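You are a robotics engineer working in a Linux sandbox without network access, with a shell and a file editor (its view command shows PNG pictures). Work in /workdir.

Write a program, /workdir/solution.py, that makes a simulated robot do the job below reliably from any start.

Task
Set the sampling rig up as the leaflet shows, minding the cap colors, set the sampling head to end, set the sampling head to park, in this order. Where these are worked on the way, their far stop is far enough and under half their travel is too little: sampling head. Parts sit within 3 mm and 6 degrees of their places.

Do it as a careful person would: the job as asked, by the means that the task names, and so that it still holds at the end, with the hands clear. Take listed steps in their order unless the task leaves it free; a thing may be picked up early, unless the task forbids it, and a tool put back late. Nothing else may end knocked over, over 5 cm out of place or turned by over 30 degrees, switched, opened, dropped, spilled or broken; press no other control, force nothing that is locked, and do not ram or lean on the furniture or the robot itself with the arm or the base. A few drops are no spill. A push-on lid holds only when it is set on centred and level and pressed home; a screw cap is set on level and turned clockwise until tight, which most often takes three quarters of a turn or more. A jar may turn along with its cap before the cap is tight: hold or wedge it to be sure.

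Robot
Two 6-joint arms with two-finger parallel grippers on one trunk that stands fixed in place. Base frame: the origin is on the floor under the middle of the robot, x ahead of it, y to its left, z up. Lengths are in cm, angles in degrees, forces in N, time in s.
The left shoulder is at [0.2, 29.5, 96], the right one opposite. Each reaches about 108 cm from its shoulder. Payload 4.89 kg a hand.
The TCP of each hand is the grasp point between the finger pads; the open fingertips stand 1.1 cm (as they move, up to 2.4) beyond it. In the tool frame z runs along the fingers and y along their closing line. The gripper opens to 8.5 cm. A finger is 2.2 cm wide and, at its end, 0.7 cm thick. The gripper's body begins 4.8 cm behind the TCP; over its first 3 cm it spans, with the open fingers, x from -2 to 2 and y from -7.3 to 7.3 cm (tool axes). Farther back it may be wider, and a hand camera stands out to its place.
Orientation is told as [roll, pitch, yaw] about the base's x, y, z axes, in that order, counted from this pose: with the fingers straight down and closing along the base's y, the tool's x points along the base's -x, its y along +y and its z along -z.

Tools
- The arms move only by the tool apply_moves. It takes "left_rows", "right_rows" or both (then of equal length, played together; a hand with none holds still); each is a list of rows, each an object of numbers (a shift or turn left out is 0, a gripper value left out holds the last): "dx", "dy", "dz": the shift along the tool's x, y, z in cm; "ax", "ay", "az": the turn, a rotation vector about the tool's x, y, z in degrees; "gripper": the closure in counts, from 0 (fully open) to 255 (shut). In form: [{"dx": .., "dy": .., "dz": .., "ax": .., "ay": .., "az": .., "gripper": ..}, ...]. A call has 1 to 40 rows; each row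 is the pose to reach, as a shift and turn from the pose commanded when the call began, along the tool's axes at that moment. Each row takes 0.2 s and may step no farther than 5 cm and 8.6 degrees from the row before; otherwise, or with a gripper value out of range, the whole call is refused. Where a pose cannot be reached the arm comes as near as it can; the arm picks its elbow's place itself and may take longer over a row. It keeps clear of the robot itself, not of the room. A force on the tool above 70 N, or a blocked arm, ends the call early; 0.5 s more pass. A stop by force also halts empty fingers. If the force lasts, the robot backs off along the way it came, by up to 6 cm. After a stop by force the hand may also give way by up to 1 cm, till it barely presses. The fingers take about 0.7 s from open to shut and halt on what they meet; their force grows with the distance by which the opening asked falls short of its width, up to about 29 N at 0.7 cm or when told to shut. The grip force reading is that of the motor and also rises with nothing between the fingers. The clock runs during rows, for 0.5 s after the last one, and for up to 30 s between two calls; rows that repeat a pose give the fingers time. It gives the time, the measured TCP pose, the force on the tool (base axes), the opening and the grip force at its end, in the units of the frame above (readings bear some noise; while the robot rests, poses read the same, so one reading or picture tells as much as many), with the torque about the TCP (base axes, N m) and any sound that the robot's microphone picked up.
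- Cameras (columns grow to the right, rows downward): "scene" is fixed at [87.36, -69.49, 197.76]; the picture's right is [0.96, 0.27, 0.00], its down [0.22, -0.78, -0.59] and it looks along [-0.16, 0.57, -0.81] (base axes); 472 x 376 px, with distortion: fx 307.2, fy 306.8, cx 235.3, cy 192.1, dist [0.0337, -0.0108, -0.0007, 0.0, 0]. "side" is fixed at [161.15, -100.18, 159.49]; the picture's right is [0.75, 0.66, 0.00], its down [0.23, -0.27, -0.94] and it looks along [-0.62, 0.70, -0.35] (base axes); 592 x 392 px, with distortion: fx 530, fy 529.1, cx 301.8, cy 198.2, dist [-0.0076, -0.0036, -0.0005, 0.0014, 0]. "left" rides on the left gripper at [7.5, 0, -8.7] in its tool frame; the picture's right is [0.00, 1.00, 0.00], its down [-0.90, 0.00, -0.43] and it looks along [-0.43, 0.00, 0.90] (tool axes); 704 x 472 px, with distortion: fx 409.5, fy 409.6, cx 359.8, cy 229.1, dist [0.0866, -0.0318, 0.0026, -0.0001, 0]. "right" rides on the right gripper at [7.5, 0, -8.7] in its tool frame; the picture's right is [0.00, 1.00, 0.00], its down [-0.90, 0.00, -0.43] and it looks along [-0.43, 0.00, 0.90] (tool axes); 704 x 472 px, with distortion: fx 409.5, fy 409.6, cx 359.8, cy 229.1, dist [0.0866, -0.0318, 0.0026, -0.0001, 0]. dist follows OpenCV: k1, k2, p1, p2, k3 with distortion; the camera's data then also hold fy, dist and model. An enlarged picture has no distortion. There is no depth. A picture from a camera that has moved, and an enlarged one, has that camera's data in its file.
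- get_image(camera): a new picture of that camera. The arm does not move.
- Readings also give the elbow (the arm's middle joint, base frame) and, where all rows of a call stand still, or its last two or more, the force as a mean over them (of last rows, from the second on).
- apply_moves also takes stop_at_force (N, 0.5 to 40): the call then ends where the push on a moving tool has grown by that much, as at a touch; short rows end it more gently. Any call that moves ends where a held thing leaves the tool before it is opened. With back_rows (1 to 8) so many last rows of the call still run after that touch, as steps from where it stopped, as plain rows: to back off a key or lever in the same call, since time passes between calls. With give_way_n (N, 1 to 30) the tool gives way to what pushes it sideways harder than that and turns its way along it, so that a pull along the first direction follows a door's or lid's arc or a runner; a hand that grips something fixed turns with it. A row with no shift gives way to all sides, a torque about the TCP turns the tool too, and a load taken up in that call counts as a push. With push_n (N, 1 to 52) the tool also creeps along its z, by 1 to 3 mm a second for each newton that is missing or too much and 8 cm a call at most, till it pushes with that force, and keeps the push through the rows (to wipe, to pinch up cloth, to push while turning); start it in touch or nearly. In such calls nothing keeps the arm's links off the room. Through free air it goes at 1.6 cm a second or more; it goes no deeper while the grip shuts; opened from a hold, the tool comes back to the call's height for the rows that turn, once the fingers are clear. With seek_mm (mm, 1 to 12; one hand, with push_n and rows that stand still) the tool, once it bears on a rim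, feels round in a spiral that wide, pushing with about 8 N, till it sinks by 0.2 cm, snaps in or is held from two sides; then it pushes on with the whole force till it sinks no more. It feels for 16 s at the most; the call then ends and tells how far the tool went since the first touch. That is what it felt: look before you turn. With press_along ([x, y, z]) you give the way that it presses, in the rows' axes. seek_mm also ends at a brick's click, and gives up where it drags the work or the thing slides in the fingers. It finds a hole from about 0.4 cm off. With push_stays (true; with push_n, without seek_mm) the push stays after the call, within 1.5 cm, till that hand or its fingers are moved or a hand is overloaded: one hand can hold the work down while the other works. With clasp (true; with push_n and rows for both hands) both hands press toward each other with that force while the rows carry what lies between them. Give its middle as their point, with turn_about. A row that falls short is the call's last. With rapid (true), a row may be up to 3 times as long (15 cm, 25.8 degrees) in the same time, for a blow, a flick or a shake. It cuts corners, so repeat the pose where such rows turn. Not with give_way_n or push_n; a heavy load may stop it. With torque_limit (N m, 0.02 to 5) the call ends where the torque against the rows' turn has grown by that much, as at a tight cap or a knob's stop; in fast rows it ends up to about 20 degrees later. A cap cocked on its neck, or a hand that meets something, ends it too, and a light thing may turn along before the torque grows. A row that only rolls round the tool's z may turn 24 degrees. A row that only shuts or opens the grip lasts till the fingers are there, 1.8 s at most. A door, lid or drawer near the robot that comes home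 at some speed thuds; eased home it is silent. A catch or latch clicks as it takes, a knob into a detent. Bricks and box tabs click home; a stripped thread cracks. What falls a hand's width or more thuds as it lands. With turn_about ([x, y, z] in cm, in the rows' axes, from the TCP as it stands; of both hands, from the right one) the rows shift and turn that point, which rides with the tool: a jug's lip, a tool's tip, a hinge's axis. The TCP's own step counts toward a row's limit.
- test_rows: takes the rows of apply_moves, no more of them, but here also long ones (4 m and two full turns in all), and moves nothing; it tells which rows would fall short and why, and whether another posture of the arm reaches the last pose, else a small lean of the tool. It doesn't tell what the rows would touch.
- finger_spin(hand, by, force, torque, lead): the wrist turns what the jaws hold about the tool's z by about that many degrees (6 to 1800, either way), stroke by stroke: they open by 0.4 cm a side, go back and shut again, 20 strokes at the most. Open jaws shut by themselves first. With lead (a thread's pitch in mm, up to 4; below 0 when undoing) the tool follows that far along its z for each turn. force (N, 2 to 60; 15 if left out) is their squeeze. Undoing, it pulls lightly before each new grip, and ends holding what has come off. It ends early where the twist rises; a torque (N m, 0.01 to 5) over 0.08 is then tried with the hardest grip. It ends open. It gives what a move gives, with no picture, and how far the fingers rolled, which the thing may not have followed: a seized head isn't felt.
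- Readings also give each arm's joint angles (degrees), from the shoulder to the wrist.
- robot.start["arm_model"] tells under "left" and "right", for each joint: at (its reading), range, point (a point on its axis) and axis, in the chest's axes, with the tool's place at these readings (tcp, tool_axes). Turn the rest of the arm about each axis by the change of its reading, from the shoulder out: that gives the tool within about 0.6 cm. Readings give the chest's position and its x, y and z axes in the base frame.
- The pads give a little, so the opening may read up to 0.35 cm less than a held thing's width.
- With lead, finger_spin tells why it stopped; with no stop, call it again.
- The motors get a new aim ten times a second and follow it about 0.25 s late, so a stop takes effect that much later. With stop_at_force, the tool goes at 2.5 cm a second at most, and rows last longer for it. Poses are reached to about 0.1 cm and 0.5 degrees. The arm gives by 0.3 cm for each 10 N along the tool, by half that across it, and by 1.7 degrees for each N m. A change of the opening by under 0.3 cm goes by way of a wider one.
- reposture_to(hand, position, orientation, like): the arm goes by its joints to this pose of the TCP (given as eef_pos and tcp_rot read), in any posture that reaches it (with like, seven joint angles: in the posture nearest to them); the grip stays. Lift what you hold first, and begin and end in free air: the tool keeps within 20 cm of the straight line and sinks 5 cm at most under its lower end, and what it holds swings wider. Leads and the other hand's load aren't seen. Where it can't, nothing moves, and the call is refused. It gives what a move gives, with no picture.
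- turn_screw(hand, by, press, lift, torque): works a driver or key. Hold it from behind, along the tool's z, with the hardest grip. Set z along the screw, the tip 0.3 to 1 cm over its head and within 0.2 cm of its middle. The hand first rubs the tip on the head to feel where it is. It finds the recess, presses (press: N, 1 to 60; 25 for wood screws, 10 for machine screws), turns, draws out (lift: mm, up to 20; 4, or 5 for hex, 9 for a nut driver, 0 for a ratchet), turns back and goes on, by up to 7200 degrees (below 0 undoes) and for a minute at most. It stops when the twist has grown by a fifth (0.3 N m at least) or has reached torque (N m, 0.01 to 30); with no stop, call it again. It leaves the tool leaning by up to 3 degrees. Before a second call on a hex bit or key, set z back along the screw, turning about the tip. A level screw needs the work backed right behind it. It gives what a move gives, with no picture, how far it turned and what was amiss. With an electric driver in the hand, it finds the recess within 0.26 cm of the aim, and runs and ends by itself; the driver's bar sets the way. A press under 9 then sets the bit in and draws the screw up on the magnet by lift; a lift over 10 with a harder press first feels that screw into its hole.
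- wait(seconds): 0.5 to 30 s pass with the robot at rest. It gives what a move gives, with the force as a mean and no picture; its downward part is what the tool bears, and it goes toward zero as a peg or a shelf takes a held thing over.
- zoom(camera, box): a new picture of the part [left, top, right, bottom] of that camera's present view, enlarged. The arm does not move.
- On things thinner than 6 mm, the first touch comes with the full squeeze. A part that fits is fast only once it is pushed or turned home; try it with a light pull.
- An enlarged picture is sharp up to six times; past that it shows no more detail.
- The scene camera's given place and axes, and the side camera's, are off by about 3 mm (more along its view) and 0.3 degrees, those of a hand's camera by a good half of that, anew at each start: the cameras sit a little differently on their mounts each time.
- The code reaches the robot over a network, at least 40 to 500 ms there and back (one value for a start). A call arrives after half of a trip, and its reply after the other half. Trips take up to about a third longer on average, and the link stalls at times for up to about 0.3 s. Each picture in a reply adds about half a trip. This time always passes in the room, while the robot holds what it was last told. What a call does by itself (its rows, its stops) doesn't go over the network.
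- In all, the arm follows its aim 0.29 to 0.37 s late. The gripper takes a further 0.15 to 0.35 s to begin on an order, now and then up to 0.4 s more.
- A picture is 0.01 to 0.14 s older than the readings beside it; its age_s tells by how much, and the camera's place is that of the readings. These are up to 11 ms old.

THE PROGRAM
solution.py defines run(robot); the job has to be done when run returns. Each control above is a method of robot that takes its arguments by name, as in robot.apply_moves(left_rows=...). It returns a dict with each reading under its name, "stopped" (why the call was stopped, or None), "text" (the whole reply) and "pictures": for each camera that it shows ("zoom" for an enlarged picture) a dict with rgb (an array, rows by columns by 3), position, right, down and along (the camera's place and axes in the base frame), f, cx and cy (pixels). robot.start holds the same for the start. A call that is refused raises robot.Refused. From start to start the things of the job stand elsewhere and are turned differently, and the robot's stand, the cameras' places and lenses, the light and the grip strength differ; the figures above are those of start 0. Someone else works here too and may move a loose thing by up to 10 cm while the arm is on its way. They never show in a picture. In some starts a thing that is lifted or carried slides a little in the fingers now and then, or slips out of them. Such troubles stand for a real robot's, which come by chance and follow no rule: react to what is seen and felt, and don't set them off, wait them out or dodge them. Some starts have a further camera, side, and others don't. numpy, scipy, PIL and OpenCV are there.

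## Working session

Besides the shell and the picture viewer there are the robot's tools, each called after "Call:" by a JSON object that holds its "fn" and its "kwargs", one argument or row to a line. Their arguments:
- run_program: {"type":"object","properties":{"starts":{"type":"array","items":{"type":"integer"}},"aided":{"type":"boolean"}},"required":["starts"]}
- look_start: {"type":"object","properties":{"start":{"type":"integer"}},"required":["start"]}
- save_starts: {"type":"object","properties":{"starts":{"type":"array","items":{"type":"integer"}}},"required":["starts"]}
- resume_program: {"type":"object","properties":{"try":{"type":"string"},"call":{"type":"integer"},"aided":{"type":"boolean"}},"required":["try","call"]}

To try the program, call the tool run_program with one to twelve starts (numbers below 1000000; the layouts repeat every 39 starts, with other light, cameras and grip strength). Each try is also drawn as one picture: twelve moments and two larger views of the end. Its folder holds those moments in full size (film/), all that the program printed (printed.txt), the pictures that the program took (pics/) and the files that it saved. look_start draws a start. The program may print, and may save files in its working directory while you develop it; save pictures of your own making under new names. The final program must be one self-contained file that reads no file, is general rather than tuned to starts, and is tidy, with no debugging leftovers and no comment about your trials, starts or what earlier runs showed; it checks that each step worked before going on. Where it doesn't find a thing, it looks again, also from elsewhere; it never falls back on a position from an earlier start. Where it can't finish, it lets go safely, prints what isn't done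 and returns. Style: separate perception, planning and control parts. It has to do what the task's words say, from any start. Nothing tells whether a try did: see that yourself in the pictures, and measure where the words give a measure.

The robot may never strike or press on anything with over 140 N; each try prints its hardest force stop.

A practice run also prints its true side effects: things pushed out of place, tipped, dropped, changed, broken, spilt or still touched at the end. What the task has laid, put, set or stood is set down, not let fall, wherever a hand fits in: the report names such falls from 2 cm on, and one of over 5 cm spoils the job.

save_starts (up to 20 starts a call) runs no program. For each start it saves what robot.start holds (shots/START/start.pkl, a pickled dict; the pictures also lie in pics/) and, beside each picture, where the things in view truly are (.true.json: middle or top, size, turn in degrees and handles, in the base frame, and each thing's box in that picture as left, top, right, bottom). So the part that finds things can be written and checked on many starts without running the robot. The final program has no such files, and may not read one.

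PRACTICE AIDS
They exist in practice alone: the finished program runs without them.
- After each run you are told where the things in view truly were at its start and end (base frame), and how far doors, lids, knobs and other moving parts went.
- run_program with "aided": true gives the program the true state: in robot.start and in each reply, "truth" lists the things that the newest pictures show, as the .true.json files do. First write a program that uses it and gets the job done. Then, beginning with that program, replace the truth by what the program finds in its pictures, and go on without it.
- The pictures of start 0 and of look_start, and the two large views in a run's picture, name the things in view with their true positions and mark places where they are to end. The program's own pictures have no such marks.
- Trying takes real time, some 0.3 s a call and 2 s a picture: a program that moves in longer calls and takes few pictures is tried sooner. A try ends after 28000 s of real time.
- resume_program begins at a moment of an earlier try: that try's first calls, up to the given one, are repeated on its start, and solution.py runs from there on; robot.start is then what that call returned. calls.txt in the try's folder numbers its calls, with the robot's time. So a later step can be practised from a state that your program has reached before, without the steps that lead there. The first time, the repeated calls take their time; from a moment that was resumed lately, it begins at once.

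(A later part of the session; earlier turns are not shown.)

```bash
cd /workdir; cat /tmp/label20.txt | tr '\n' ' '; for d in runs/021*; do echo "== ${d##*start}"; grep "PRINT [TSW]\|] lose\|STOPPED\|lower False" $d/notes.txt | cut -c1-125 | head -24; done
```

```text
020_start105 96 020_start106 98 020_start107 104 020_start108 144 020_start109 105 020_start110 95 020_start111 118 020_start113 103 020_start114 108 020_start115 91 020_start116 92 == 117
[126 406s] lose cream cup [80.1  -3.14 93.54] err [ 0.1   0.06 -0.16] tilt 89.9/90
[202 616s] lose block [ 65.73 -26.64  92.66] err [0.03 0.06 0.06] tilt 0.0/0
[202 616s] PRINT Trying again: things are not as they were measured.
[228 694s] lose white vial [ 63.84 -45.54  93.11] err [0.04 0.06 0.11] tilt 0.0/0
[228 694s] PRINT Trying again: things are not as they were measured.
[344 1059s] PRINT Trying again: the rinse vial does not go in.
[360 1113s] lose block [ 65.73 -26.62  92.66] err [0.03 0.08 0.06] tilt 0.0/0
[360 1113s] PRINT Trying again: things are not as they were measured.
[397 1234s] lose cream cup [79.91  3.96 93.76] err [-0.09  0.06  0.06] tilt 90.0/91
[465 1441s] lose rinse vial [78.13 -1.23 93.54] err [0.03 0.07 0.04] tilt 90.0/90
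[465 1441s] lose red vial [79.33 -7.1  92.9 ] err [0.03 0.   0.1 ] tilt 90.0/90
[621 1862s] lose white vial [70.65 20.51 92.9 ] err [ 0.05 -0.09 -0.  ] tilt 90.0/90
[621 1862s] PRINT Stopped: shuffled. Not done: set the sampling rig up; set the head to END; set the head to PARK.
== 118
[173 500s] PRINT Trying again: the white vial does not go in.
[325 957s] lose block [ 53.93 -15.61  92.64] err [-0.07 -0.01  0.04] tilt 0.0/0
[325 957s] PRINT Trying again: things are not as they were measured.
[428 1293s] lose block [ 54.07 -15.55  92.64] err [0.07 0.05 0.04] tilt 0.0/0
[428 1293s] PRINT Trying again: things are not as they were measured.
[447 1365s] PRINT Trying again: the yellow vial does not go in.
[459 1396s] PRINT Stopped: shuffled. Not done: set the sampling rig up; set the head to END; set the head to PARK.
== 120
[124 348s] lose cream cup [ 79.16 -44.57  92.25] err [-0.04  0.03 -0.05] tilt 90.0/90
[295 743s] lose white vial [80.93 -2.65 92.9 ] err [-0.17 -0.05  0.1 ] tilt 83.5/90
[386 975s] lower False off [-0.06 -0.06  1.58] F [-0.1  0.4  3.1]
[391 982s] lower False off [-0.03 -0.03  1.44] F [-0.3 -0.9  4.3]
[393 986s] PRINT Trying again: the orange cup does not go in.
[629 1518s] lose block [ 65.61 -26.49  92.55] err [-0.09  0.01 -0.05] tilt 0.0/0
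[629 1518s] PRINT Trying again: things are not as they were measured.
[964 2259s] lose block [ 65.65 -26.5   92.55] err [-0.05 -0.   -0.05] tilt 0.0/0
[964 2259s] PRINT Trying again: things are not as they were measured.
[1067 2522s] PRINT Stopped: shuffled. Not done: set the sampling rig up; set the head to END; set the head to PARK.
== 122
[150 432s] lose cream cup [73.16 16.23 93.71] err [-0.14 -0.07  0.01] tilt 90.0/90
[226 622s] lose block [ 60.66 -16.7   92.61] err [-0.04 -0.    0.01] tilt 0.0/0
[226 622s] PRINT Trying again: things are not as they were measured.
[424 1204s] lose cream cup [73.68  7.7  93.71] err [-0.12  0.1   0.01] tilt 90.0/90
[541 1539s] lose cream cup [73.88  7.57 93.03] err [ 0.08 -0.03 -0.67] tilt 78.5/90
[766 2075s] PRINT Stopped: shuffled. Not done: set the sampling rig up; set the head to END; set the head to PARK.
== 126
[106 292s] PRINT Trying again: the fingers shut to 0.0 cm instead of 3.2 cm.
[112 309s] lose block [ 61.84 -16.38  92.62] err [-0.06  0.02  0.02] tilt 0.0/0
[112 309s] PRINT Trying again: things are not as they were measured.
[120 328s] lose cream cup [ 68.16 -35.03  92.82] err [-2.64 -1.63  0.02] tilt 0.0/0
[150 423s] lose white vial [71.9  -1.95 92.86] err [-0.1   0.05 -0.04] tilt 90.0/90
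[239 656s] STOPPED stopped in row 40 (right hand): the held thing left the tool; the commanded pose is now the measured one
[240 658s] PRINT Trying again: the right arm was held up on its way (stopped in row 40 (right hand): the held thing left the 
[241 660s] lose orange cup [63.69 26.77 93.12] err [ 0.39  0.17 -0.58] tilt 89.5/91
[336 895s] lose red vial [56.22  4.9  93.07] err [-0.08 -0.    0.07] tilt 0.0/0
[433 1140s] PRINT Trying again: the rinse vial does not go in.
[510 1334s] lose block [ 61.86 -16.37  92.62] err [-0.04  0.03  0.02] tilt 0.0/0
[510 1334s] PRINT Trying again: things are not as they were measured.
[594 1544s] PRINT Trying again: the orange cup does not go in.
[984 2490s] PRINT Stopped: shuffled. Not done: set the sampling rig up; set the head to END; set the head to PARK.
== 131
[64 174s] PRINT Trying again: the right arm found no free way.
[87 259s] PRINT Trying again: the fingers shut to 0.0 cm instead of 3.2 cm.
[103 302s] lose cream cup [ 79.57 -39.45  92.74] err [-7.63  0.95 -0.06] tilt 0.0/0
[213 585s] lose cream cup [ 73.02 -50.03  92.45] err [-0.18  0.07  0.15] tilt 91.1/90
[291 769s] PRINT Trying again: the rinse vial does not go in.
[814 2055s] lose yellow vial [64.61  8.97 92.78] err [ 0.01 -0.03 -0.12] tilt 90.0/90
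[814 2055s] PRINT Stopped: shuffled. Not done: set the sampling rig up; set the head to END; set the head to PARK.
== 135
[120 344s] lose cream cup [55.84 26.12 93.55] err [-0.06  0.22 -0.15] tilt 90.6/90
[288 763s] lose green vial [ 64.44 -15.54  93.1 ] err [ 0.04 -0.04  0.1 ] tilt 0.0/0
[305 816s] PRINT Trying again: the orange cup does not go in.
[321 861s] lose cream cup [55.47 25.75 94.28] err [-0.43 -0.15  0.58] tilt 111.3/90
[468 1270s] lose cream cup [55.99 26.3  93.12] err [ 0.09  0.4  -0.58] tilt 84.9/90
[644 1734s] PRINT Stopped: shuffled. Not done: set the sampling rig up; set the head to END; set the head to PARK.
== 147
[58 146s] lose block [ 75.28 -31.11  92.3 ] err [-0.02 -0.01 -0.  ] tilt 7.2/9
[127 340s] lose cream cup [67.17 -8.16 93.73] err [-0.23 -0.06  0.03] tilt 90.0/90
[653 1544s] lose block [ 77.08 -29.99  92.03] err [ 0.08 -0.09  0.03] tilt 0.0/0
[653 1544s] PRINT Trying again: things are not as they were measured.
[747 1765s] lose yellow vial [ 53.15 -29.97  93.68] err [ 0.05 -0.07  0.08] tilt 0.0/0
[1103 2579s] PRINT Stopped: shuffled. Not done: set the sampling rig up; set the head to END; set the head to PARK.
```

```bash
cd /workdir; ls; ls src dev data | head -100; wc -l src/*.py; ls runs 2>/dev/null | tail -30
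```

```text
data
dev
pics
runs
shots
solution.py
src
start0
v
data:
007_start46.cal
007_start46.parts
008_start40.cal
008_start40.parts
008_start41.cal
008_start41.parts
008_start43.cal
008_start43.parts
008_start47.cal
008_start47.parts
008_start53.cal
008_start53.parts
008_start58.cal
008_start58.parts
009_start56.cal
009_start56.parts
009_start59.cal
009_start59.parts
009_start60.cal
009_start60.parts
009_start61.cal
009_start61.parts
009_start63.cal
009_start63.parts
009_start64.cal
009_start64.parts
009_start65.cal
009_start65.parts
009_start66.cal
009_start66.parts
009_start67.cal
009_start67.parts
009_start72.cal
009_start72.parts
009_start73.cal
009_start73.parts
009_start75.cal
009_start75.parts
010_start39.cal
010_start39.parts
010_start42.cal
010_start42.parts
010_start44.cal
010_start44.parts
010_start45.cal
010_start45.parts
010_start48.cal
010_start48.parts
010_start49.cal
010_start49.parts
010_start50.cal
010_start50.parts
010_start51.cal
010_start51.parts
010_start52.cal
010_start52.parts
010_start54.cal
010_start54.parts
011_start55.cal
011_start55.parts
011_start57.cal
011_start57.parts
011_start62.cal
011_start62.parts
011_start68.cal
011_start68.parts
011_start69.cal
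011_start69.parts
011_start70.cal
011_start70.parts
011_start71.cal
011_start71.parts
011_start74.cal
011_start74.parts
011_start76.cal
011_start76.parts
011_start77.cal
011_start77.parts
mem.npy
net0.pkl
net1.pkl
net2.pkl
net3.pkl
net4.pkl
net5.pkl
net6.pkl
p1.txt
prep.txt
set
tilted.txt
train0.txt
train1.txt
train2.txt
train3.txt
train5.txt

dev:
__pycache__
build.py
   170 src/a_geometry.py
   221 src/b_shapes.py
   136 src/c_views.py
   225 src/d_rig.py
   342 src/e_parts.py
   219 src/f_routes.py
   417 src/g_moves.py
   211 src/h_arm.py
   276 src/i_scout.py
   203 src/j_handler.py
   121 src/k_job.py
   607 src/z_weights.py
  3148 total
019_start103
019_start104
019_start92
019_start93
019_start94
019_start95
019_start96
019_start97
019_start98
019_start99
020_start105
020_start106
020_start107
020_start108
020_start109
020_start110
020_start111
020_start112
020_start113
020_start114
020_start115
020_start116
021_start117
021_start118
021_start120
021_start122
021_start126
021_start131
021_start135
021_start147
```

```bash
cd /workdir; cat src/a_geometry.py src/b_shapes.py src/c_views.py
```

```text
import base64
import itertools
import lzma
from collections import Counter
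from dataclasses import dataclass, field
from functools import cache, cached_property, reduce

import cv2
import numpy as np
from scipy import ndimage
from scipy.spatial.transform import Rotation, Slerp

# =====================================================================================
# Geometry (cm, degrees; a pose is a 4 x 4 matrix)
# =====================================================================================

UP = np.array([0.0, 0.0, 1.0])
TOOL_DOWN = np.diag([-1.0, 1.0, -1.0])
OTHER = {"left": "right", "right": "left"}


def unit(v):
    v = np.asarray(v, float)
    return v / np.maximum(np.linalg.norm(v, axis=-1, keepdims=True), 1e-12)


def dot(a, b):
    return np.einsum("...i,...i", a, b)


def turn(rotvec):
    return Rotation.from_rotvec(np.array(rotvec, float), degrees=True).as_matrix()


def turn_of(R):
    return Rotation.from_matrix(np.array(R, float)).as_rotvec(degrees=True)


def heading(azimuth):
    a = np.radians(azimuth)
    return np.stack([np.cos(a), np.sin(a), 0 * a], axis=-1)


def azimuth_of(v):
    return np.degrees(np.arctan2(v[..., 1], v[..., 0]))


def angle_between(a, b):
    return np.degrees(np.arccos(np.clip(dot(unit(a), unit(b)), -1, 1)))


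def pose(p=(0, 0, 0), R=None):
    p, R = np.asarray(p, float), np.eye(3) if R is None else np.asarray(R, float)
    T = np.zeros(np.broadcast_shapes(p.shape[:-1], R.shape[:-2]) + (4, 4))
    T[..., :3, :3], T[..., :3, 3], T[..., 3, 3] = R, p, 1.0
    return T


def inverse(T):
    Rt = np.swapaxes(T[..., :3, :3], -1, -2)
    return pose(-(Rt @ T[..., :3, 3:])[..., 0], Rt)


def apply(T, points):
    """Points (n, 3) or one point, carried by a pose or by each of many poses."""
    points = np.asarray(points, float)
    if points.ndim == 1:
        return T[..., :3, :3] @ points + T[..., :3, 3]
    return points @ np.swapaxes(T[..., :3, :3], -1, -2) + T[..., None, :3, 3]


def shifted(T, by):
    return pose(T[..., :3, 3] + by, T[..., :3, :3])


def nudged(T, step):
    """The pose shifted by step[:3] and turned by step[3:], both in its own axes."""
    return T @ pose(step[:3], turn(step[3:]))


def frame_along(p, z, x_hint=(1.0, 0.0, 0.0)):
    z = unit(z)
    y = np.cross(z, x_hint)
    y = unit(y if np.linalg.norm(y) > 1e-3 else np.cross(z, [0.0, 1.0, 0.0]))
    return pose(p, np.stack([np.cross(y, z), y, z], axis=-1))


def signed_angle(a, b, axis):
    return np.degrees(np.arctan2(dot(np.cross(a, b), axis), dot(a, b) - dot(a, axis) * dot(b, axis)))


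def wrap(angle, middle=0.0):
    return (angle - middle + 180.0) % 360.0 - 180.0 + middle


class Kinematics:
    """Closed-form kinematics of one arm, in the elbow and wrist posture that it starts in."""

    def __init__(self, start, side):
        model = start["arm_model"][side]
        joints = [i for i, (low, high) in enumerate(model["range"]) if high > low]
        chest = pose(start["chest position"], np.array(start["chest axes"], float).T)
        points = apply(chest, np.array(model["point"], float)[joints])
        axes = unit(np.array(model["axis"], float)[joints] @ chest[:3, :3].T)
        tool = chest @ pose(model["tcp"], np.array(model["tool_axes"], float).T)
        self.joints = joints
        self.at = np.array(model["at"], float)[joints]
        self.range = np.array(model["range"], float)[joints]
        self.base = np.array([points[0, 0], points[0, 1], points[1, 2]])
        self.hand = dot(tool[:3, 3] - points[4], tool[:3, 2])
        wrist = tool[:3, 3] - self.hand * tool[:3, 2]
        across = np.cross(UP, unit(np.cross(axes[1], UP)))
        across *= np.sign(dot(np.cross(across, UP), wrist - self.base))
        self.offset = dot(wrist - self.base, across)
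        self.link_offsets = dot(points[1:4] - self.base, across)
        flat = points[1:4] - np.outer(self.link_offsets, across)
        self.upper, self.fore = np.linalg.norm(np.diff(flat, axis=0), axis=1)
        stub = np.cross(tool[:3, 2], across)
        self.stub = dot(wrist - flat[2], unit(stub))
        self.signs = np.sign([axes[0, 2], *dot(axes[1:4], across), dot(axes[4], stub), dot(axes[5], tool[:3, 2])])
        self.zero = self._solve(tool)[0]

    def _solve(self, T):
        z = T[..., :3, 2]
        wrist = T[..., :3, 3] - self.hand * z
        d = wrist - self.base
        pan = azimuth_of(d) - np.degrees(np.arcsin(np.clip(self.offset / np.hypot(d[..., 0], d[..., 1]), -1, 1)))
        out, across = heading(pan), heading(pan + 90)
        stub = unit(np.cross(z, across))
        knuckle = wrist - self.stub * stub
        r, h = dot(knuckle - self.base, out), knuckle[..., 2] - self.base[2]
        span = np.hypot(r, h)
        bend = np.arccos(np.clip((span**2 - self.upper**2 - self.fore**2) / (2 * self.upper * self.fore), -1, 1))
        lift = np.arctan2(r, h) - np.arctan2(self.fore * np.sin(bend), self.upper + self.fore * np.cos(bend))
        pitch = signed_angle(UP, stub, across) - np.degrees(lift + bend)
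        raw = np.stack([pan, np.degrees(lift), np.degrees(bend), pitch,
                        signed_angle(across, z, stub), signed_angle(stub, T[..., :3, 0], z)], axis=-1)
        elbow = self.base + self.upper * (np.sin(lift)[..., None] * out + np.cos(lift)[..., None] * UP)
        forearm_end = knuckle - (self.offset - self.link_offsets[2]) * across
        chain = np.stack([self.base + self.link_offsets[0] * across, elbow + self.link_offsets[0] * across,
                          elbow + self.link_offsets[2] * across, forearm_end, knuckle, wrist,
                          T[..., :3, 3] - 14.0 * z], axis=-2)
        return raw, chain, np.minimum(self.upper + self.fore - span - 0.7, np.hypot(d[..., 0], d[..., 1]) - 24)

    def solve(self, T):
        """Joint angles, points along the links, and the room left to the arm's limits (< 0: out of reach)."""
        raw, chain, spare = self._solve(T)
        q = wrap(self.at + self.signs * (raw - self.zero), self.range.mean(axis=1))
        to_limit = np.minimum(q - self.range[:, 0], self.range[:, 1] - q)
        to_limit[..., 2] = self.range[2, 1] - q[..., 2]
        to_singular = 90 - np.abs(np.abs(raw[..., 4]) - 90)
        room = np.minimum(spare, np.minimum(to_limit.min(axis=-1) - 4, to_singular - 17) / 4)
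        return q, chain, room

    def forward(self, q):
        pan, lift, bend, pitch, swing, roll = np.moveaxis(self.zero + self.signs * (np.asarray(q) - self.at), -1, 0)
        out, across = heading(pan), heading(pan + 90)

        def slope(angle):
            return np.sin(np.radians(angle))[..., None] * out + np.cos(np.radians(angle))[..., None] * UP

        def swung(v, axis, angle):
            return np.cos(np.radians(angle))[..., None] * v + np.sin(np.radians(angle))[..., None] * np.cross(axis, v)

        stub = slope(lift + bend + pitch)
        z = swung(across, stub, swing)
        x = swung(stub, z, roll)
        p = (self.base + self.offset * across + self.upper * slope(lift) + self.fore * slope(lift + bend)
             + self.stub * stub + self.hand * z)
        return pose(p, np.stack([x, np.cross(z, x), z], axis=-1))
from a_geometry import *  # build: drop

# =====================================================================================
# Shapes of the hand, the rig and the parts
# =====================================================================================


@dataclass
class Solid:
    """A box or an upright cylinder, with its half sizes, about the origin of pose T."""
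    name: str
    T: np.ndarray
    half: np.ndarray
    round: bool = False

    def carried(self, T, name=None):
        return Solid(name or self.name, T @ self.T, self.half, self.round)

    def distance(self, points):
        """How far points are from the surface (< 0 inside)."""
        x, y, z = np.tensordot(self.T[:3, :3].T, points - self.T[:3, 3], (1, -1))
        if self.round:
            over = np.sqrt(x * x + y * y) - self.half[0], np.abs(z) - self.half[2]
        else:
            over = np.abs(x) - self.half[0], np.abs(y) - self.half[1], np.abs(z) - self.half[2]
        return np.sqrt(sum(np.maximum(d, 0) ** 2 for d in over)) + np.minimum(reduce(np.maximum, over), 0)

    def entry(self, eye, rays):
        """How far each ray from the eye goes before it enters the solid; infinity where it misses."""
        start, rays = (eye - self.T[:3, 3]) @ self.T[:3, :3], rays @ self.T[:3, :3] + 1e-12
        near, far = (-start - np.sign(rays) * self.half) / rays, (-start + np.sign(rays) * self.half) / rays
        enter, leave = near.max(axis=-1), far.min(axis=-1)
        if self.round:
            a, b = dot(rays[..., :2], rays[..., :2]), rays[..., :2] @ start[:2]
            square = b * b - a * (start[:2] @ start[:2] - self.half[0] ** 2)
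            root = np.sqrt(np.maximum(square, 0))
            enter = np.where(square > 0, np.maximum(near[..., 2], (-b - root) / a), np.inf)
            leave = np.minimum(far[..., 2], (-b + root) / a)
        return np.where((enter < leave) & (leave > 0), enter, np.inf)

    def corners(self):
        """Points whose convex hull is the solid."""
        if self.round:
            return apply(self.T, np.vstack([circle(self.half[0], z) for z in (-self.half[2], self.half[2])]))
        return apply(self.T, np.array(list(itertools.product(*zip(-self.half, self.half)))))


def circle(radius, z, centre=(0.0, 0.0), count=32):
    return heading(np.arange(count) * 360.0 / count) * radius + [centre[0], centre[1], z]


def box(name, x, y, z):
    spans = np.array([x, y, z], float)
    return Solid(name, pose(spans.mean(axis=1)), np.ptp(spans, axis=1) / 2)


def cylinder(name, radius, z, centre=(0.0, 0.0)):
    return Solid(name, pose([*centre, np.mean(z)]), np.array([radius, radius, np.ptp(z) / 2]), True)


# --- The hand, in tool axes ---

FULL_GAP, PAD_HALF = 8.5, 1.1
CAMERA_MOUNT = pose([7.5, 0.0, -8.73], turn([0, -25.45, 0]) @ turn([0, 0, 90]))


def fingertip(gap):
    """How far the fingertips stand beyond the TCP at this opening."""
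    return np.sqrt(5.75**2 - (gap / 2 - 0.57) ** 2) - 3.3


def beads(start, end, radius, spacing):
    count = int(np.ceil(np.linalg.norm(np.subtract(end, start)) / spacing)) + 1
    return np.column_stack([np.linspace(start, end, count), np.full(count, radius)])


def lattice(x, y, z, radius=0.0):
    return np.array([(*p, radius) for p in itertools.product(x, y, z)])


def finger_balls(gap):
    """Both fingers with their links, as rows of x, y, z, radius."""
    h, tip = gap / 2, fingertip(gap)
    crank = np.radians(46 * (1 - gap / FULL_GAP))
    knuckle = (3.06 + 3.15 * np.cos(crank) + 0.61 * np.sin(crank), -8.35 + 3.15 * np.sin(crank) - 0.61 * np.cos(crank))
    one = np.vstack(
        [lattice(np.linspace(-PAD_HALF, PAD_HALF, 5), [h, h + 0.72], tip - np.array([0, 0.6, 1.2, 2.0, 2.9, 3.75])),
         lattice([-0.8, 0, 0.8], [h + 1.4], tip - np.array([0.6, 1.3, 2.1, 2.9, 3.6])),
         lattice([-0.8, 0, 0.8], [h + 0.9, h + 1.8], [tip - 4.4], 0.65)]
        + [beads((x, h + 2.75, tip - 5.0), (x, *knuckle), 0.68, 0.9) for x in (-0.5, 0.5)]
        + [beads((x, h + 0.9, tip - 5.2), (x, 1.3, -7.7), 0.65, 1.0) for x in (-1.35, 1.35)])
    return np.vstack([one, one * [1, -1, 1, 1]])


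def pad_balls(gap):
    return lattice(np.linspace(-PAD_HALF, PAD_HALF, 3), [-gap / 2, gap / 2], fingertip(gap) - np.array([0, 0.9, 1.8, 2.8]))


HAND_BODY = np.vstack([
    beads((0, -0.8, -6.7), (0, 0.8, -6.7), 2.0, 0.8), beads((0, -2.6, -8.5), (0, 2.6, -8.5), 2.0, 1.3),
    np.column_stack([circle(3.0, -10.7, count=12), np.full(12, 0.9)]), beads((0, 0, -12.3), (0, 0, -19), 4.0, 2.3),
    lattice([-4.9, -3.7], [-1.0, 1.0], [-8.9, -10.3, -11.7], 0.9),
    beads((3.7, 0, -12.5), (7, 0, -11), 0.8, 1.2), lattice([8.15], [-0.5, 0.5], [-10.1], 2.2)])
LINK_RADII = (7.0, 6.5, 5.8, 5.5, 5.5, 3.9)


def link_balls(chain):
    """Balls along the arm's links, for the chains of Kinematics.solve."""
    out = []
    for k, (radius, count) in enumerate(zip(LINK_RADII, (8, 3, 9, 4, 4, 3))):
        share = np.linspace(0.15 if k == 0 else 0, 1.3 if k in (3, 4) else 1, count)[:, None]
        centres = chain[..., k, None, :] * (1 - share) + chain[..., k + 1, None, :] * share
        out.append(np.concatenate([centres, np.full(centres.shape[:-1] + (1,), radius)], axis=-1))
    return np.concatenate(out, axis=-2)


ROBOT_SOLIDS = [cylinder("robot", 4, (70, 150), (-3, 0)), box("robot", (-12, 8), (-14, 14), (148, 170)),
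                box("robot", (-12, 17), (-54, 54), (60, 81))]


def waiting_arm(side):
    """The solids of the parked arm on the left (side 1) or on the right (side -1)."""
    return [cylinder("robot", 7, (85, 146), (18, 35 * side)), cylinder("robot", 12, (124, 146), (18, 35 * side)),
            box("robot", (-2, 18), (25 * side, 41 * side), (130, 146)), box("robot", (0, 36), (45 * side, 82 * side), (130, 166))]


# --- The stage: origin in the middle of the plate's top, x toward the gantry, y toward PARK ---

BENCH_HEIGHT, PLATE_HEIGHT = 90.7, 1.4
BLOCK_SEAT = (-4.0, -11.8)
CUP_SEATS = {"wash": (-4.0, 5.0), "waste": (-4.0, 0.2)}
LABELS = {"park": (3.5, 16.2), "end": (3.5, -16.2)}
RING_RADIUS, RING_HEIGHT, STOP_HEIGHT = 2.05, 0.92, 0.88
RINGS = [cylinder("ring", RING_RADIUS, (0, RING_HEIGHT), seat) for seat in CUP_SEATS.values()]
STOPS = [solid.carried(pose([*BLOCK_SEAT, 0], turn([0, 0, half_turn])))
         for half_turn in (0, 180)
         for solid in (box("stop", (2.07, 2.75), (5.2, 6.8), (0, STOP_HEIGHT)),
                       box("stop", (2.07, 2.75), (-6.8, -5.2), (0, STOP_HEIGHT)),
                       box("stop", (-1.2, 1.2), (7.57, 8.25), (0, STOP_HEIGHT)))]
LABEL_HALF = (1.0, 2.5)
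PLATE = box("plate", (-10, 10), (-23, 23), (-PLATE_HEIGHT, 0))
GANTRY = [box("gantry", (6.6, 9.1), (-22.5, 22.5), (13.6, 16.2))] + [
    solid for s in (-1, 1) for solid in (box("gantry", (7, 9.1), (20.4 * s, 22.6 * s), (0, 16.2)),
                                         box("gantry", (5.2, 10), (19.8 * s, 23 * s), (0, 0.7)))]

# --- The head: origin in the middle of its top, axes as the stage's ---

HEAD_PARK, HEAD_TRAVEL, HEAD_HEIGHT = 16.2, 32.4, 16.05
HEAD_BODY = box("head", (-5.45, 5.0), (-4.7, 4.7), (-3.0, 0))
KNOB = cylinder("knob", 1.0, (1.35, 3.65), (8.0, 0))
HEAD_SOLIDS = [HEAD_BODY, box("head", (5.0, 10.5), (-2.9, 2.9), (-2.6, 0.6)), KNOB]
POCKETS = ((1.25, 2.8), (1.25, -2.8))
POCKET_DEPTH = 2.45
SYRINGE_HOLE = (-4.0, 0.0)

# --- The parts board: origin under its middle on the bench, y toward the stage ---

BOARD = box("board", (-10, 10), (-11.5, 11.5), (0, 0.6))
SLEEVE = cylinder("sleeve", 1.1, (0.6, 10.6), (6.6, -8.8))
BOARD_RACKS = [box("rack", (-3.05, 0), (-6.6, 10.8), (0.6, 1.9)), box("rack", (4.45, 8.7), (1.25, 10.7), (0.6, 1.9)),
               cylinder("rack", 1.95, (0.6, 1.2), (6.6, -2.4)), cylinder("rack", 1.95, (0.6, 1.2), (-6.6, -8.9))]
BENCH = box("bench", (-15, 90), (-24, 125), (-30, 0))
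WORK_TOP = box("work top", (-12.8, 17.3), (-21, 58), (-1, 20))
APPARATUS = [box("apparatus", (22, 90), (5, 125), (0, 14)), box("apparatus", (27, 90), (55, 125), (0, 120))]
PLUG = box("plug", (12.8, 15), (-15, -10.5), (0, 0.65))

# --- The leaflet: origin in the middle of its foot, x up the page, y to its left, z out of it ---

LEAFLET_BY_BOARD = pose([-6.8, 83.2, 0], turn([0, -60, 0]))
LEAFLET_SOLIDS = [box("leaflet", (0, 30.6), (-21.2, 21.2), (-0.6, 0)),
                  box("leaflet", (0, 26), (-21.2, 21.2), (-12, 0))]


# --- The parts: origin in the middle of the foot, z up ---


@dataclass
class Kind:
    """grip_heights: where the pads may end, best first.

    sections: the part's convex pieces and its openings (flat discs), each named by its class in the label maps.
    """
    name: str
    height: float
    width: float
    grip_heights: tuple
    sections: list

    @property
    def middle(self):
        return self.height / 2 * UP

    @property
    def is_cup(self):
        return self.name.endswith("cup")


CAP_COLOURS = ("red", "yellow", "green", "blue", "white")
WELL_PITCH, WELL_DEPTH = 2.9, 2.0
WELLS = [(0.0, WELL_PITCH * k) for k in (2, 1, 0, -1, -2)]
HUB_HEIGHT = 9.8
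KINDS = {kind.name: kind for kind in (
    [Kind(f"{colour} vial", 4.7, 1.5, (2.45, 3.0, 1.4, 3.6),
          [cylinder(f"{colour} cap", 0.74, (3.6, 4.7)), cylinder("vial body", 0.72, (0.04, 3.6))])
     for colour in CAP_COLOURS]
    + [Kind(f"{colour} cup", 4.2, 3.2, (1.5, 2.3, 0.7),
            [cylinder(f"{colour} cup", 1.6, (0.08, 4.2)), cylinder("mouth", 1.29, (4.2, 4.21))])
       for colour in ("cream", "orange")]
    + [Kind("rinse vial", 6.2, 2.8, (3.1, 4.1, 1.8, 4.9),
            [cylinder("black cap", 1.38, (4.9, 6.2)), cylinder("rinse body", 1.36, (0.05, 4.9))]),
       Kind("block", 2.6, 4.0, (0.6, 1.1, 1.6),
            [box("block", (-2, 2), (-7.5, 7.5), (0, 2.6))] + [cylinder("well", 0.9, (2.6, 2.61), well) for well in WELLS]),
       Kind("syringe", 12.7, 2.2, (10.15,),
            [cylinder("hub", 1.1, (HUB_HEIGHT, 11.4)), cylinder("plunger", 0.58, (12.4, 12.7)),
             cylinder("barrel", 0.5, (3.9, HUB_HEIGHT)), cylinder("needle", 0.1, (0, 3.9))])])}
UNSURVEYED = Kind("whatever stands on and around the board", 0, 0, (), [
    box("parts", (-15, 20), (-24, 14), (0, 7)), box("parts", (-15, -9), (14, 45), (0, 6.5)), cylinder("parts", 1.2, (0, 14), (6.6, -8.8))])
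KNOB_KIND, KNOB_FOOT = Kind("knob", 2.3, 2.2, (0.2, 0.8), []), pose([8.0, 0, 1.35])
CLASSES = (["nothing"] + [f"{colour} cap" for colour in CAP_COLOURS]
           + ["vial body", "black cap", "rinse body", "cream cup", "orange cup", "mouth", "block", "well",
              "hub", "plunger", "barrel", "needle", "plug"])
from b_shapes import *  # build: drop

# =====================================================================================
# Perception: pictures, and fitting solids to their outlines
# =====================================================================================


class View:
    """An undistorted picture with the pose of its camera (x right, y down, z along)."""

    def __init__(self, picture, camera, gap=FULL_GAP):
        self.camera = camera
        self.f, self.centre = float(picture["f"]), np.array([picture["cx"], picture["cy"]], float) - 0.5
        self.rgb = np.ascontiguousarray(picture["rgb"])
        if np.any(picture.get("dist", 0)):
            def matrix(fx, fy):
                return np.array([[fx, 0, self.centre[0]], [0, fy, self.centre[1]], [0, 0, 1]])
            dist, lens = np.array(picture["dist"], float), matrix(self.f, picture.get("fy", self.f))
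            self.f *= max(1.0, 1.0 + dist[0] + dist[1])
            maps = cv2.initUndistortRectifyMap(lens, dist, None, matrix(self.f, self.f), self.rgb.shape[1::-1], cv2.CV_32FC1)
            self.rgb = cv2.remap(self.rgb, *maps, cv2.INTER_CUBIC, borderMode=cv2.BORDER_REPLICATE)
        axes = np.stack([picture["right"], picture["down"], picture["along"]], axis=1)
        self.reported = pose(picture["position"], Rotation.from_matrix(axes).as_matrix())
        self.T = self.reported
        self.size = np.array(self.rgb.shape[1::-1])
        self.gap = gap

    @property
    def eye(self):
        return self.T[:3, 3]

    def project(self, points, T=None):
        T = self.T if T is None else T
        local = (np.asarray(points, float) - T[:3, 3]) @ T[:3, :3]
        return self.centre + self.f * local[..., :2] / np.maximum(local[..., 2:], 0.5)

    def rays(self, uv):
        xy = (np.asarray(uv, float) - self.centre) / self.f
        return unit(np.concatenate([xy, np.ones_like(xy[..., :1])], axis=-1) @ self.T[:3, :3].T)

    def scale_at(self, point):
        """Pixels to the cm."""
        return self.f / max(dot(point - self.eye, self.T[:3, 2]), 0.5)

    def inside(self, uv, margin=2):
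        return np.all((uv >= margin) & (uv <= self.size - 1 - margin), axis=-1)

    @cached_property
    def fingers(self):
        """The pixels that the hand's own fingers cover."""
        mask = np.zeros(self.rgb.shape[:2], np.uint8)
        balls = finger_balls(self.gap)
        balls = balls[balls[:, 2] > -6.5]
        surface = (balls[:, None, :3] + balls[:, None, 3:] * np.vstack([np.eye(3), -np.eye(3)])).reshape(2, -1, 3)
        for finger in self.project(apply(self.reported @ inverse(CAMERA_MOUNT), surface)):
            cv2.fillConvexPoly(mask, cv2.convexHull(np.round(finger).astype(np.int32)), 1)
        return mask > 0

    def rectified(self, T, x, y):
        """The picture laid on the plane z = 0 of pose T, on the grid x (rows) by y (columns), and where it is seen."""
        grid = np.stack(np.broadcast_arrays(x[:, None], y[None, :], 0.0), axis=-1)
        uv = self.project(grid @ T[:3, :3].T + T[:3, 3]).astype(np.float32)
        return cv2.remap(self.rgb, uv[..., 0], uv[..., 1], cv2.INTER_LINEAR), self.inside(uv)


def sample(image, uv):
    uv = np.asarray(uv, float)
    return ndimage.map_coordinates(image, [uv[..., 1], uv[..., 0]], order=1, mode="nearest")


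def pick(image, uv):
    column, row = np.moveaxis(np.clip(np.round(uv), 0, np.array(image.shape[1::-1]) - 1).astype(int), -1, 0)
    return image[row, column]


def outline(view, corners, T, spacing=2.5):
    """Points (in the solid's own axes) along the outline of a convex solid, and their outward normals in the picture."""
    uv = view.project(apply(T, corners))
    order = cv2.convexHull(uv.astype(np.float32), clockwise=False, returnPoints=False)[:, 0]
    order = np.append(order, order[0])
    steps = np.diff(uv[order], axis=0)
    run = np.concatenate([[0.0], np.cumsum(np.linalg.norm(steps, axis=1))])
    at = (np.arange(np.clip(int(run[-1] / spacing), 8, 160)) + 0.5)
    at *= run[-1] / len(at)
    side = np.clip(np.searchsorted(run, at) - 1, 0, len(steps) - 1)
    share = ((at - run[side]) / np.maximum(np.diff(run)[side], 1e-9))[:, None]
    points = corners[order[side]] * (1 - share) + corners[order[side + 1]] * share
    return points, unit(steps[side][:, ::-1] * [1, -1])


def find_edges(image, uv, normals, reach):
    """Where the image falls most steeply going outward: the offset (pixels) and the height of that step."""
    along = np.arange(-np.ceil(reach) - 2, np.ceil(reach) + 2.1, 0.5)
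    profile = sample(image, uv[:, None] + along[:, None] * normals[:, None])
    fall = -ndimage.gaussian_filter1d(profile, 1.6, axis=1, order=1)
    nearness = np.exp(-0.5 * (along / (1.5 * reach)) ** 2)
    best = 4 + np.argmax((fall * nearness)[:, 4:-4], axis=1)
    rows = np.arange(len(uv))
    before, peak, after = (fall[rows, best + k] for k in (-1, 0, 1))
    fraction = np.clip(0.5 * (before - after) / np.minimum(before - 2 * peak + after, -1e-9), -1, 1)
    return along[best] + 0.5 * fraction, profile[rows, best - 4] - profile[rows, best + 4]


@dataclass
class Marks:
    """Outline points of a solid, with the lines in one picture on which they were found."""
    view: View
    points: np.ndarray
    normals: np.ndarray
    found: np.ndarray
    sought: int

    def misfit(self, T, camera=None):
        return dot(self.view.project(apply(T, self.points), camera) - self.found, self.normals)


def mark_edges(view, image, points, normals, T, reach, least_step):
    uv = view.project(apply(T, points))
    offset, step = find_edges(image, uv, normals, reach)
    seen = view.inside(uv, reach + 2)
    keep = seen & (step > least_step)
    return Marks(view, points[keep], normals[keep], (uv + offset[:, None] * normals)[keep], int(seen.sum()))


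def robust_solve(misfit, count, prior, width=1.0):
    """Least squares that sets outliers aside. prior(x) gives further residuals that are always believed."""
    x = np.zeros(count)
    for _ in range(6):
        r, p = misfit(x), prior(x)
        columns = [x + 1e-3 * e for e in np.eye(count)]
        J = np.stack([misfit(c) - r for c in columns], axis=1) / 1e-3
        P = np.stack([prior(c) - p for c in columns], axis=1) / 1e-3
        w = 1 / (1 + (r / width) ** 2)
        information = J.T @ (w[:, None] * J) + P.T @ P + 1e-6 * np.eye(count)
        x = x - np.linalg.solve(information, J.T @ (w * r) + P.T @ p)
    return x, information
```

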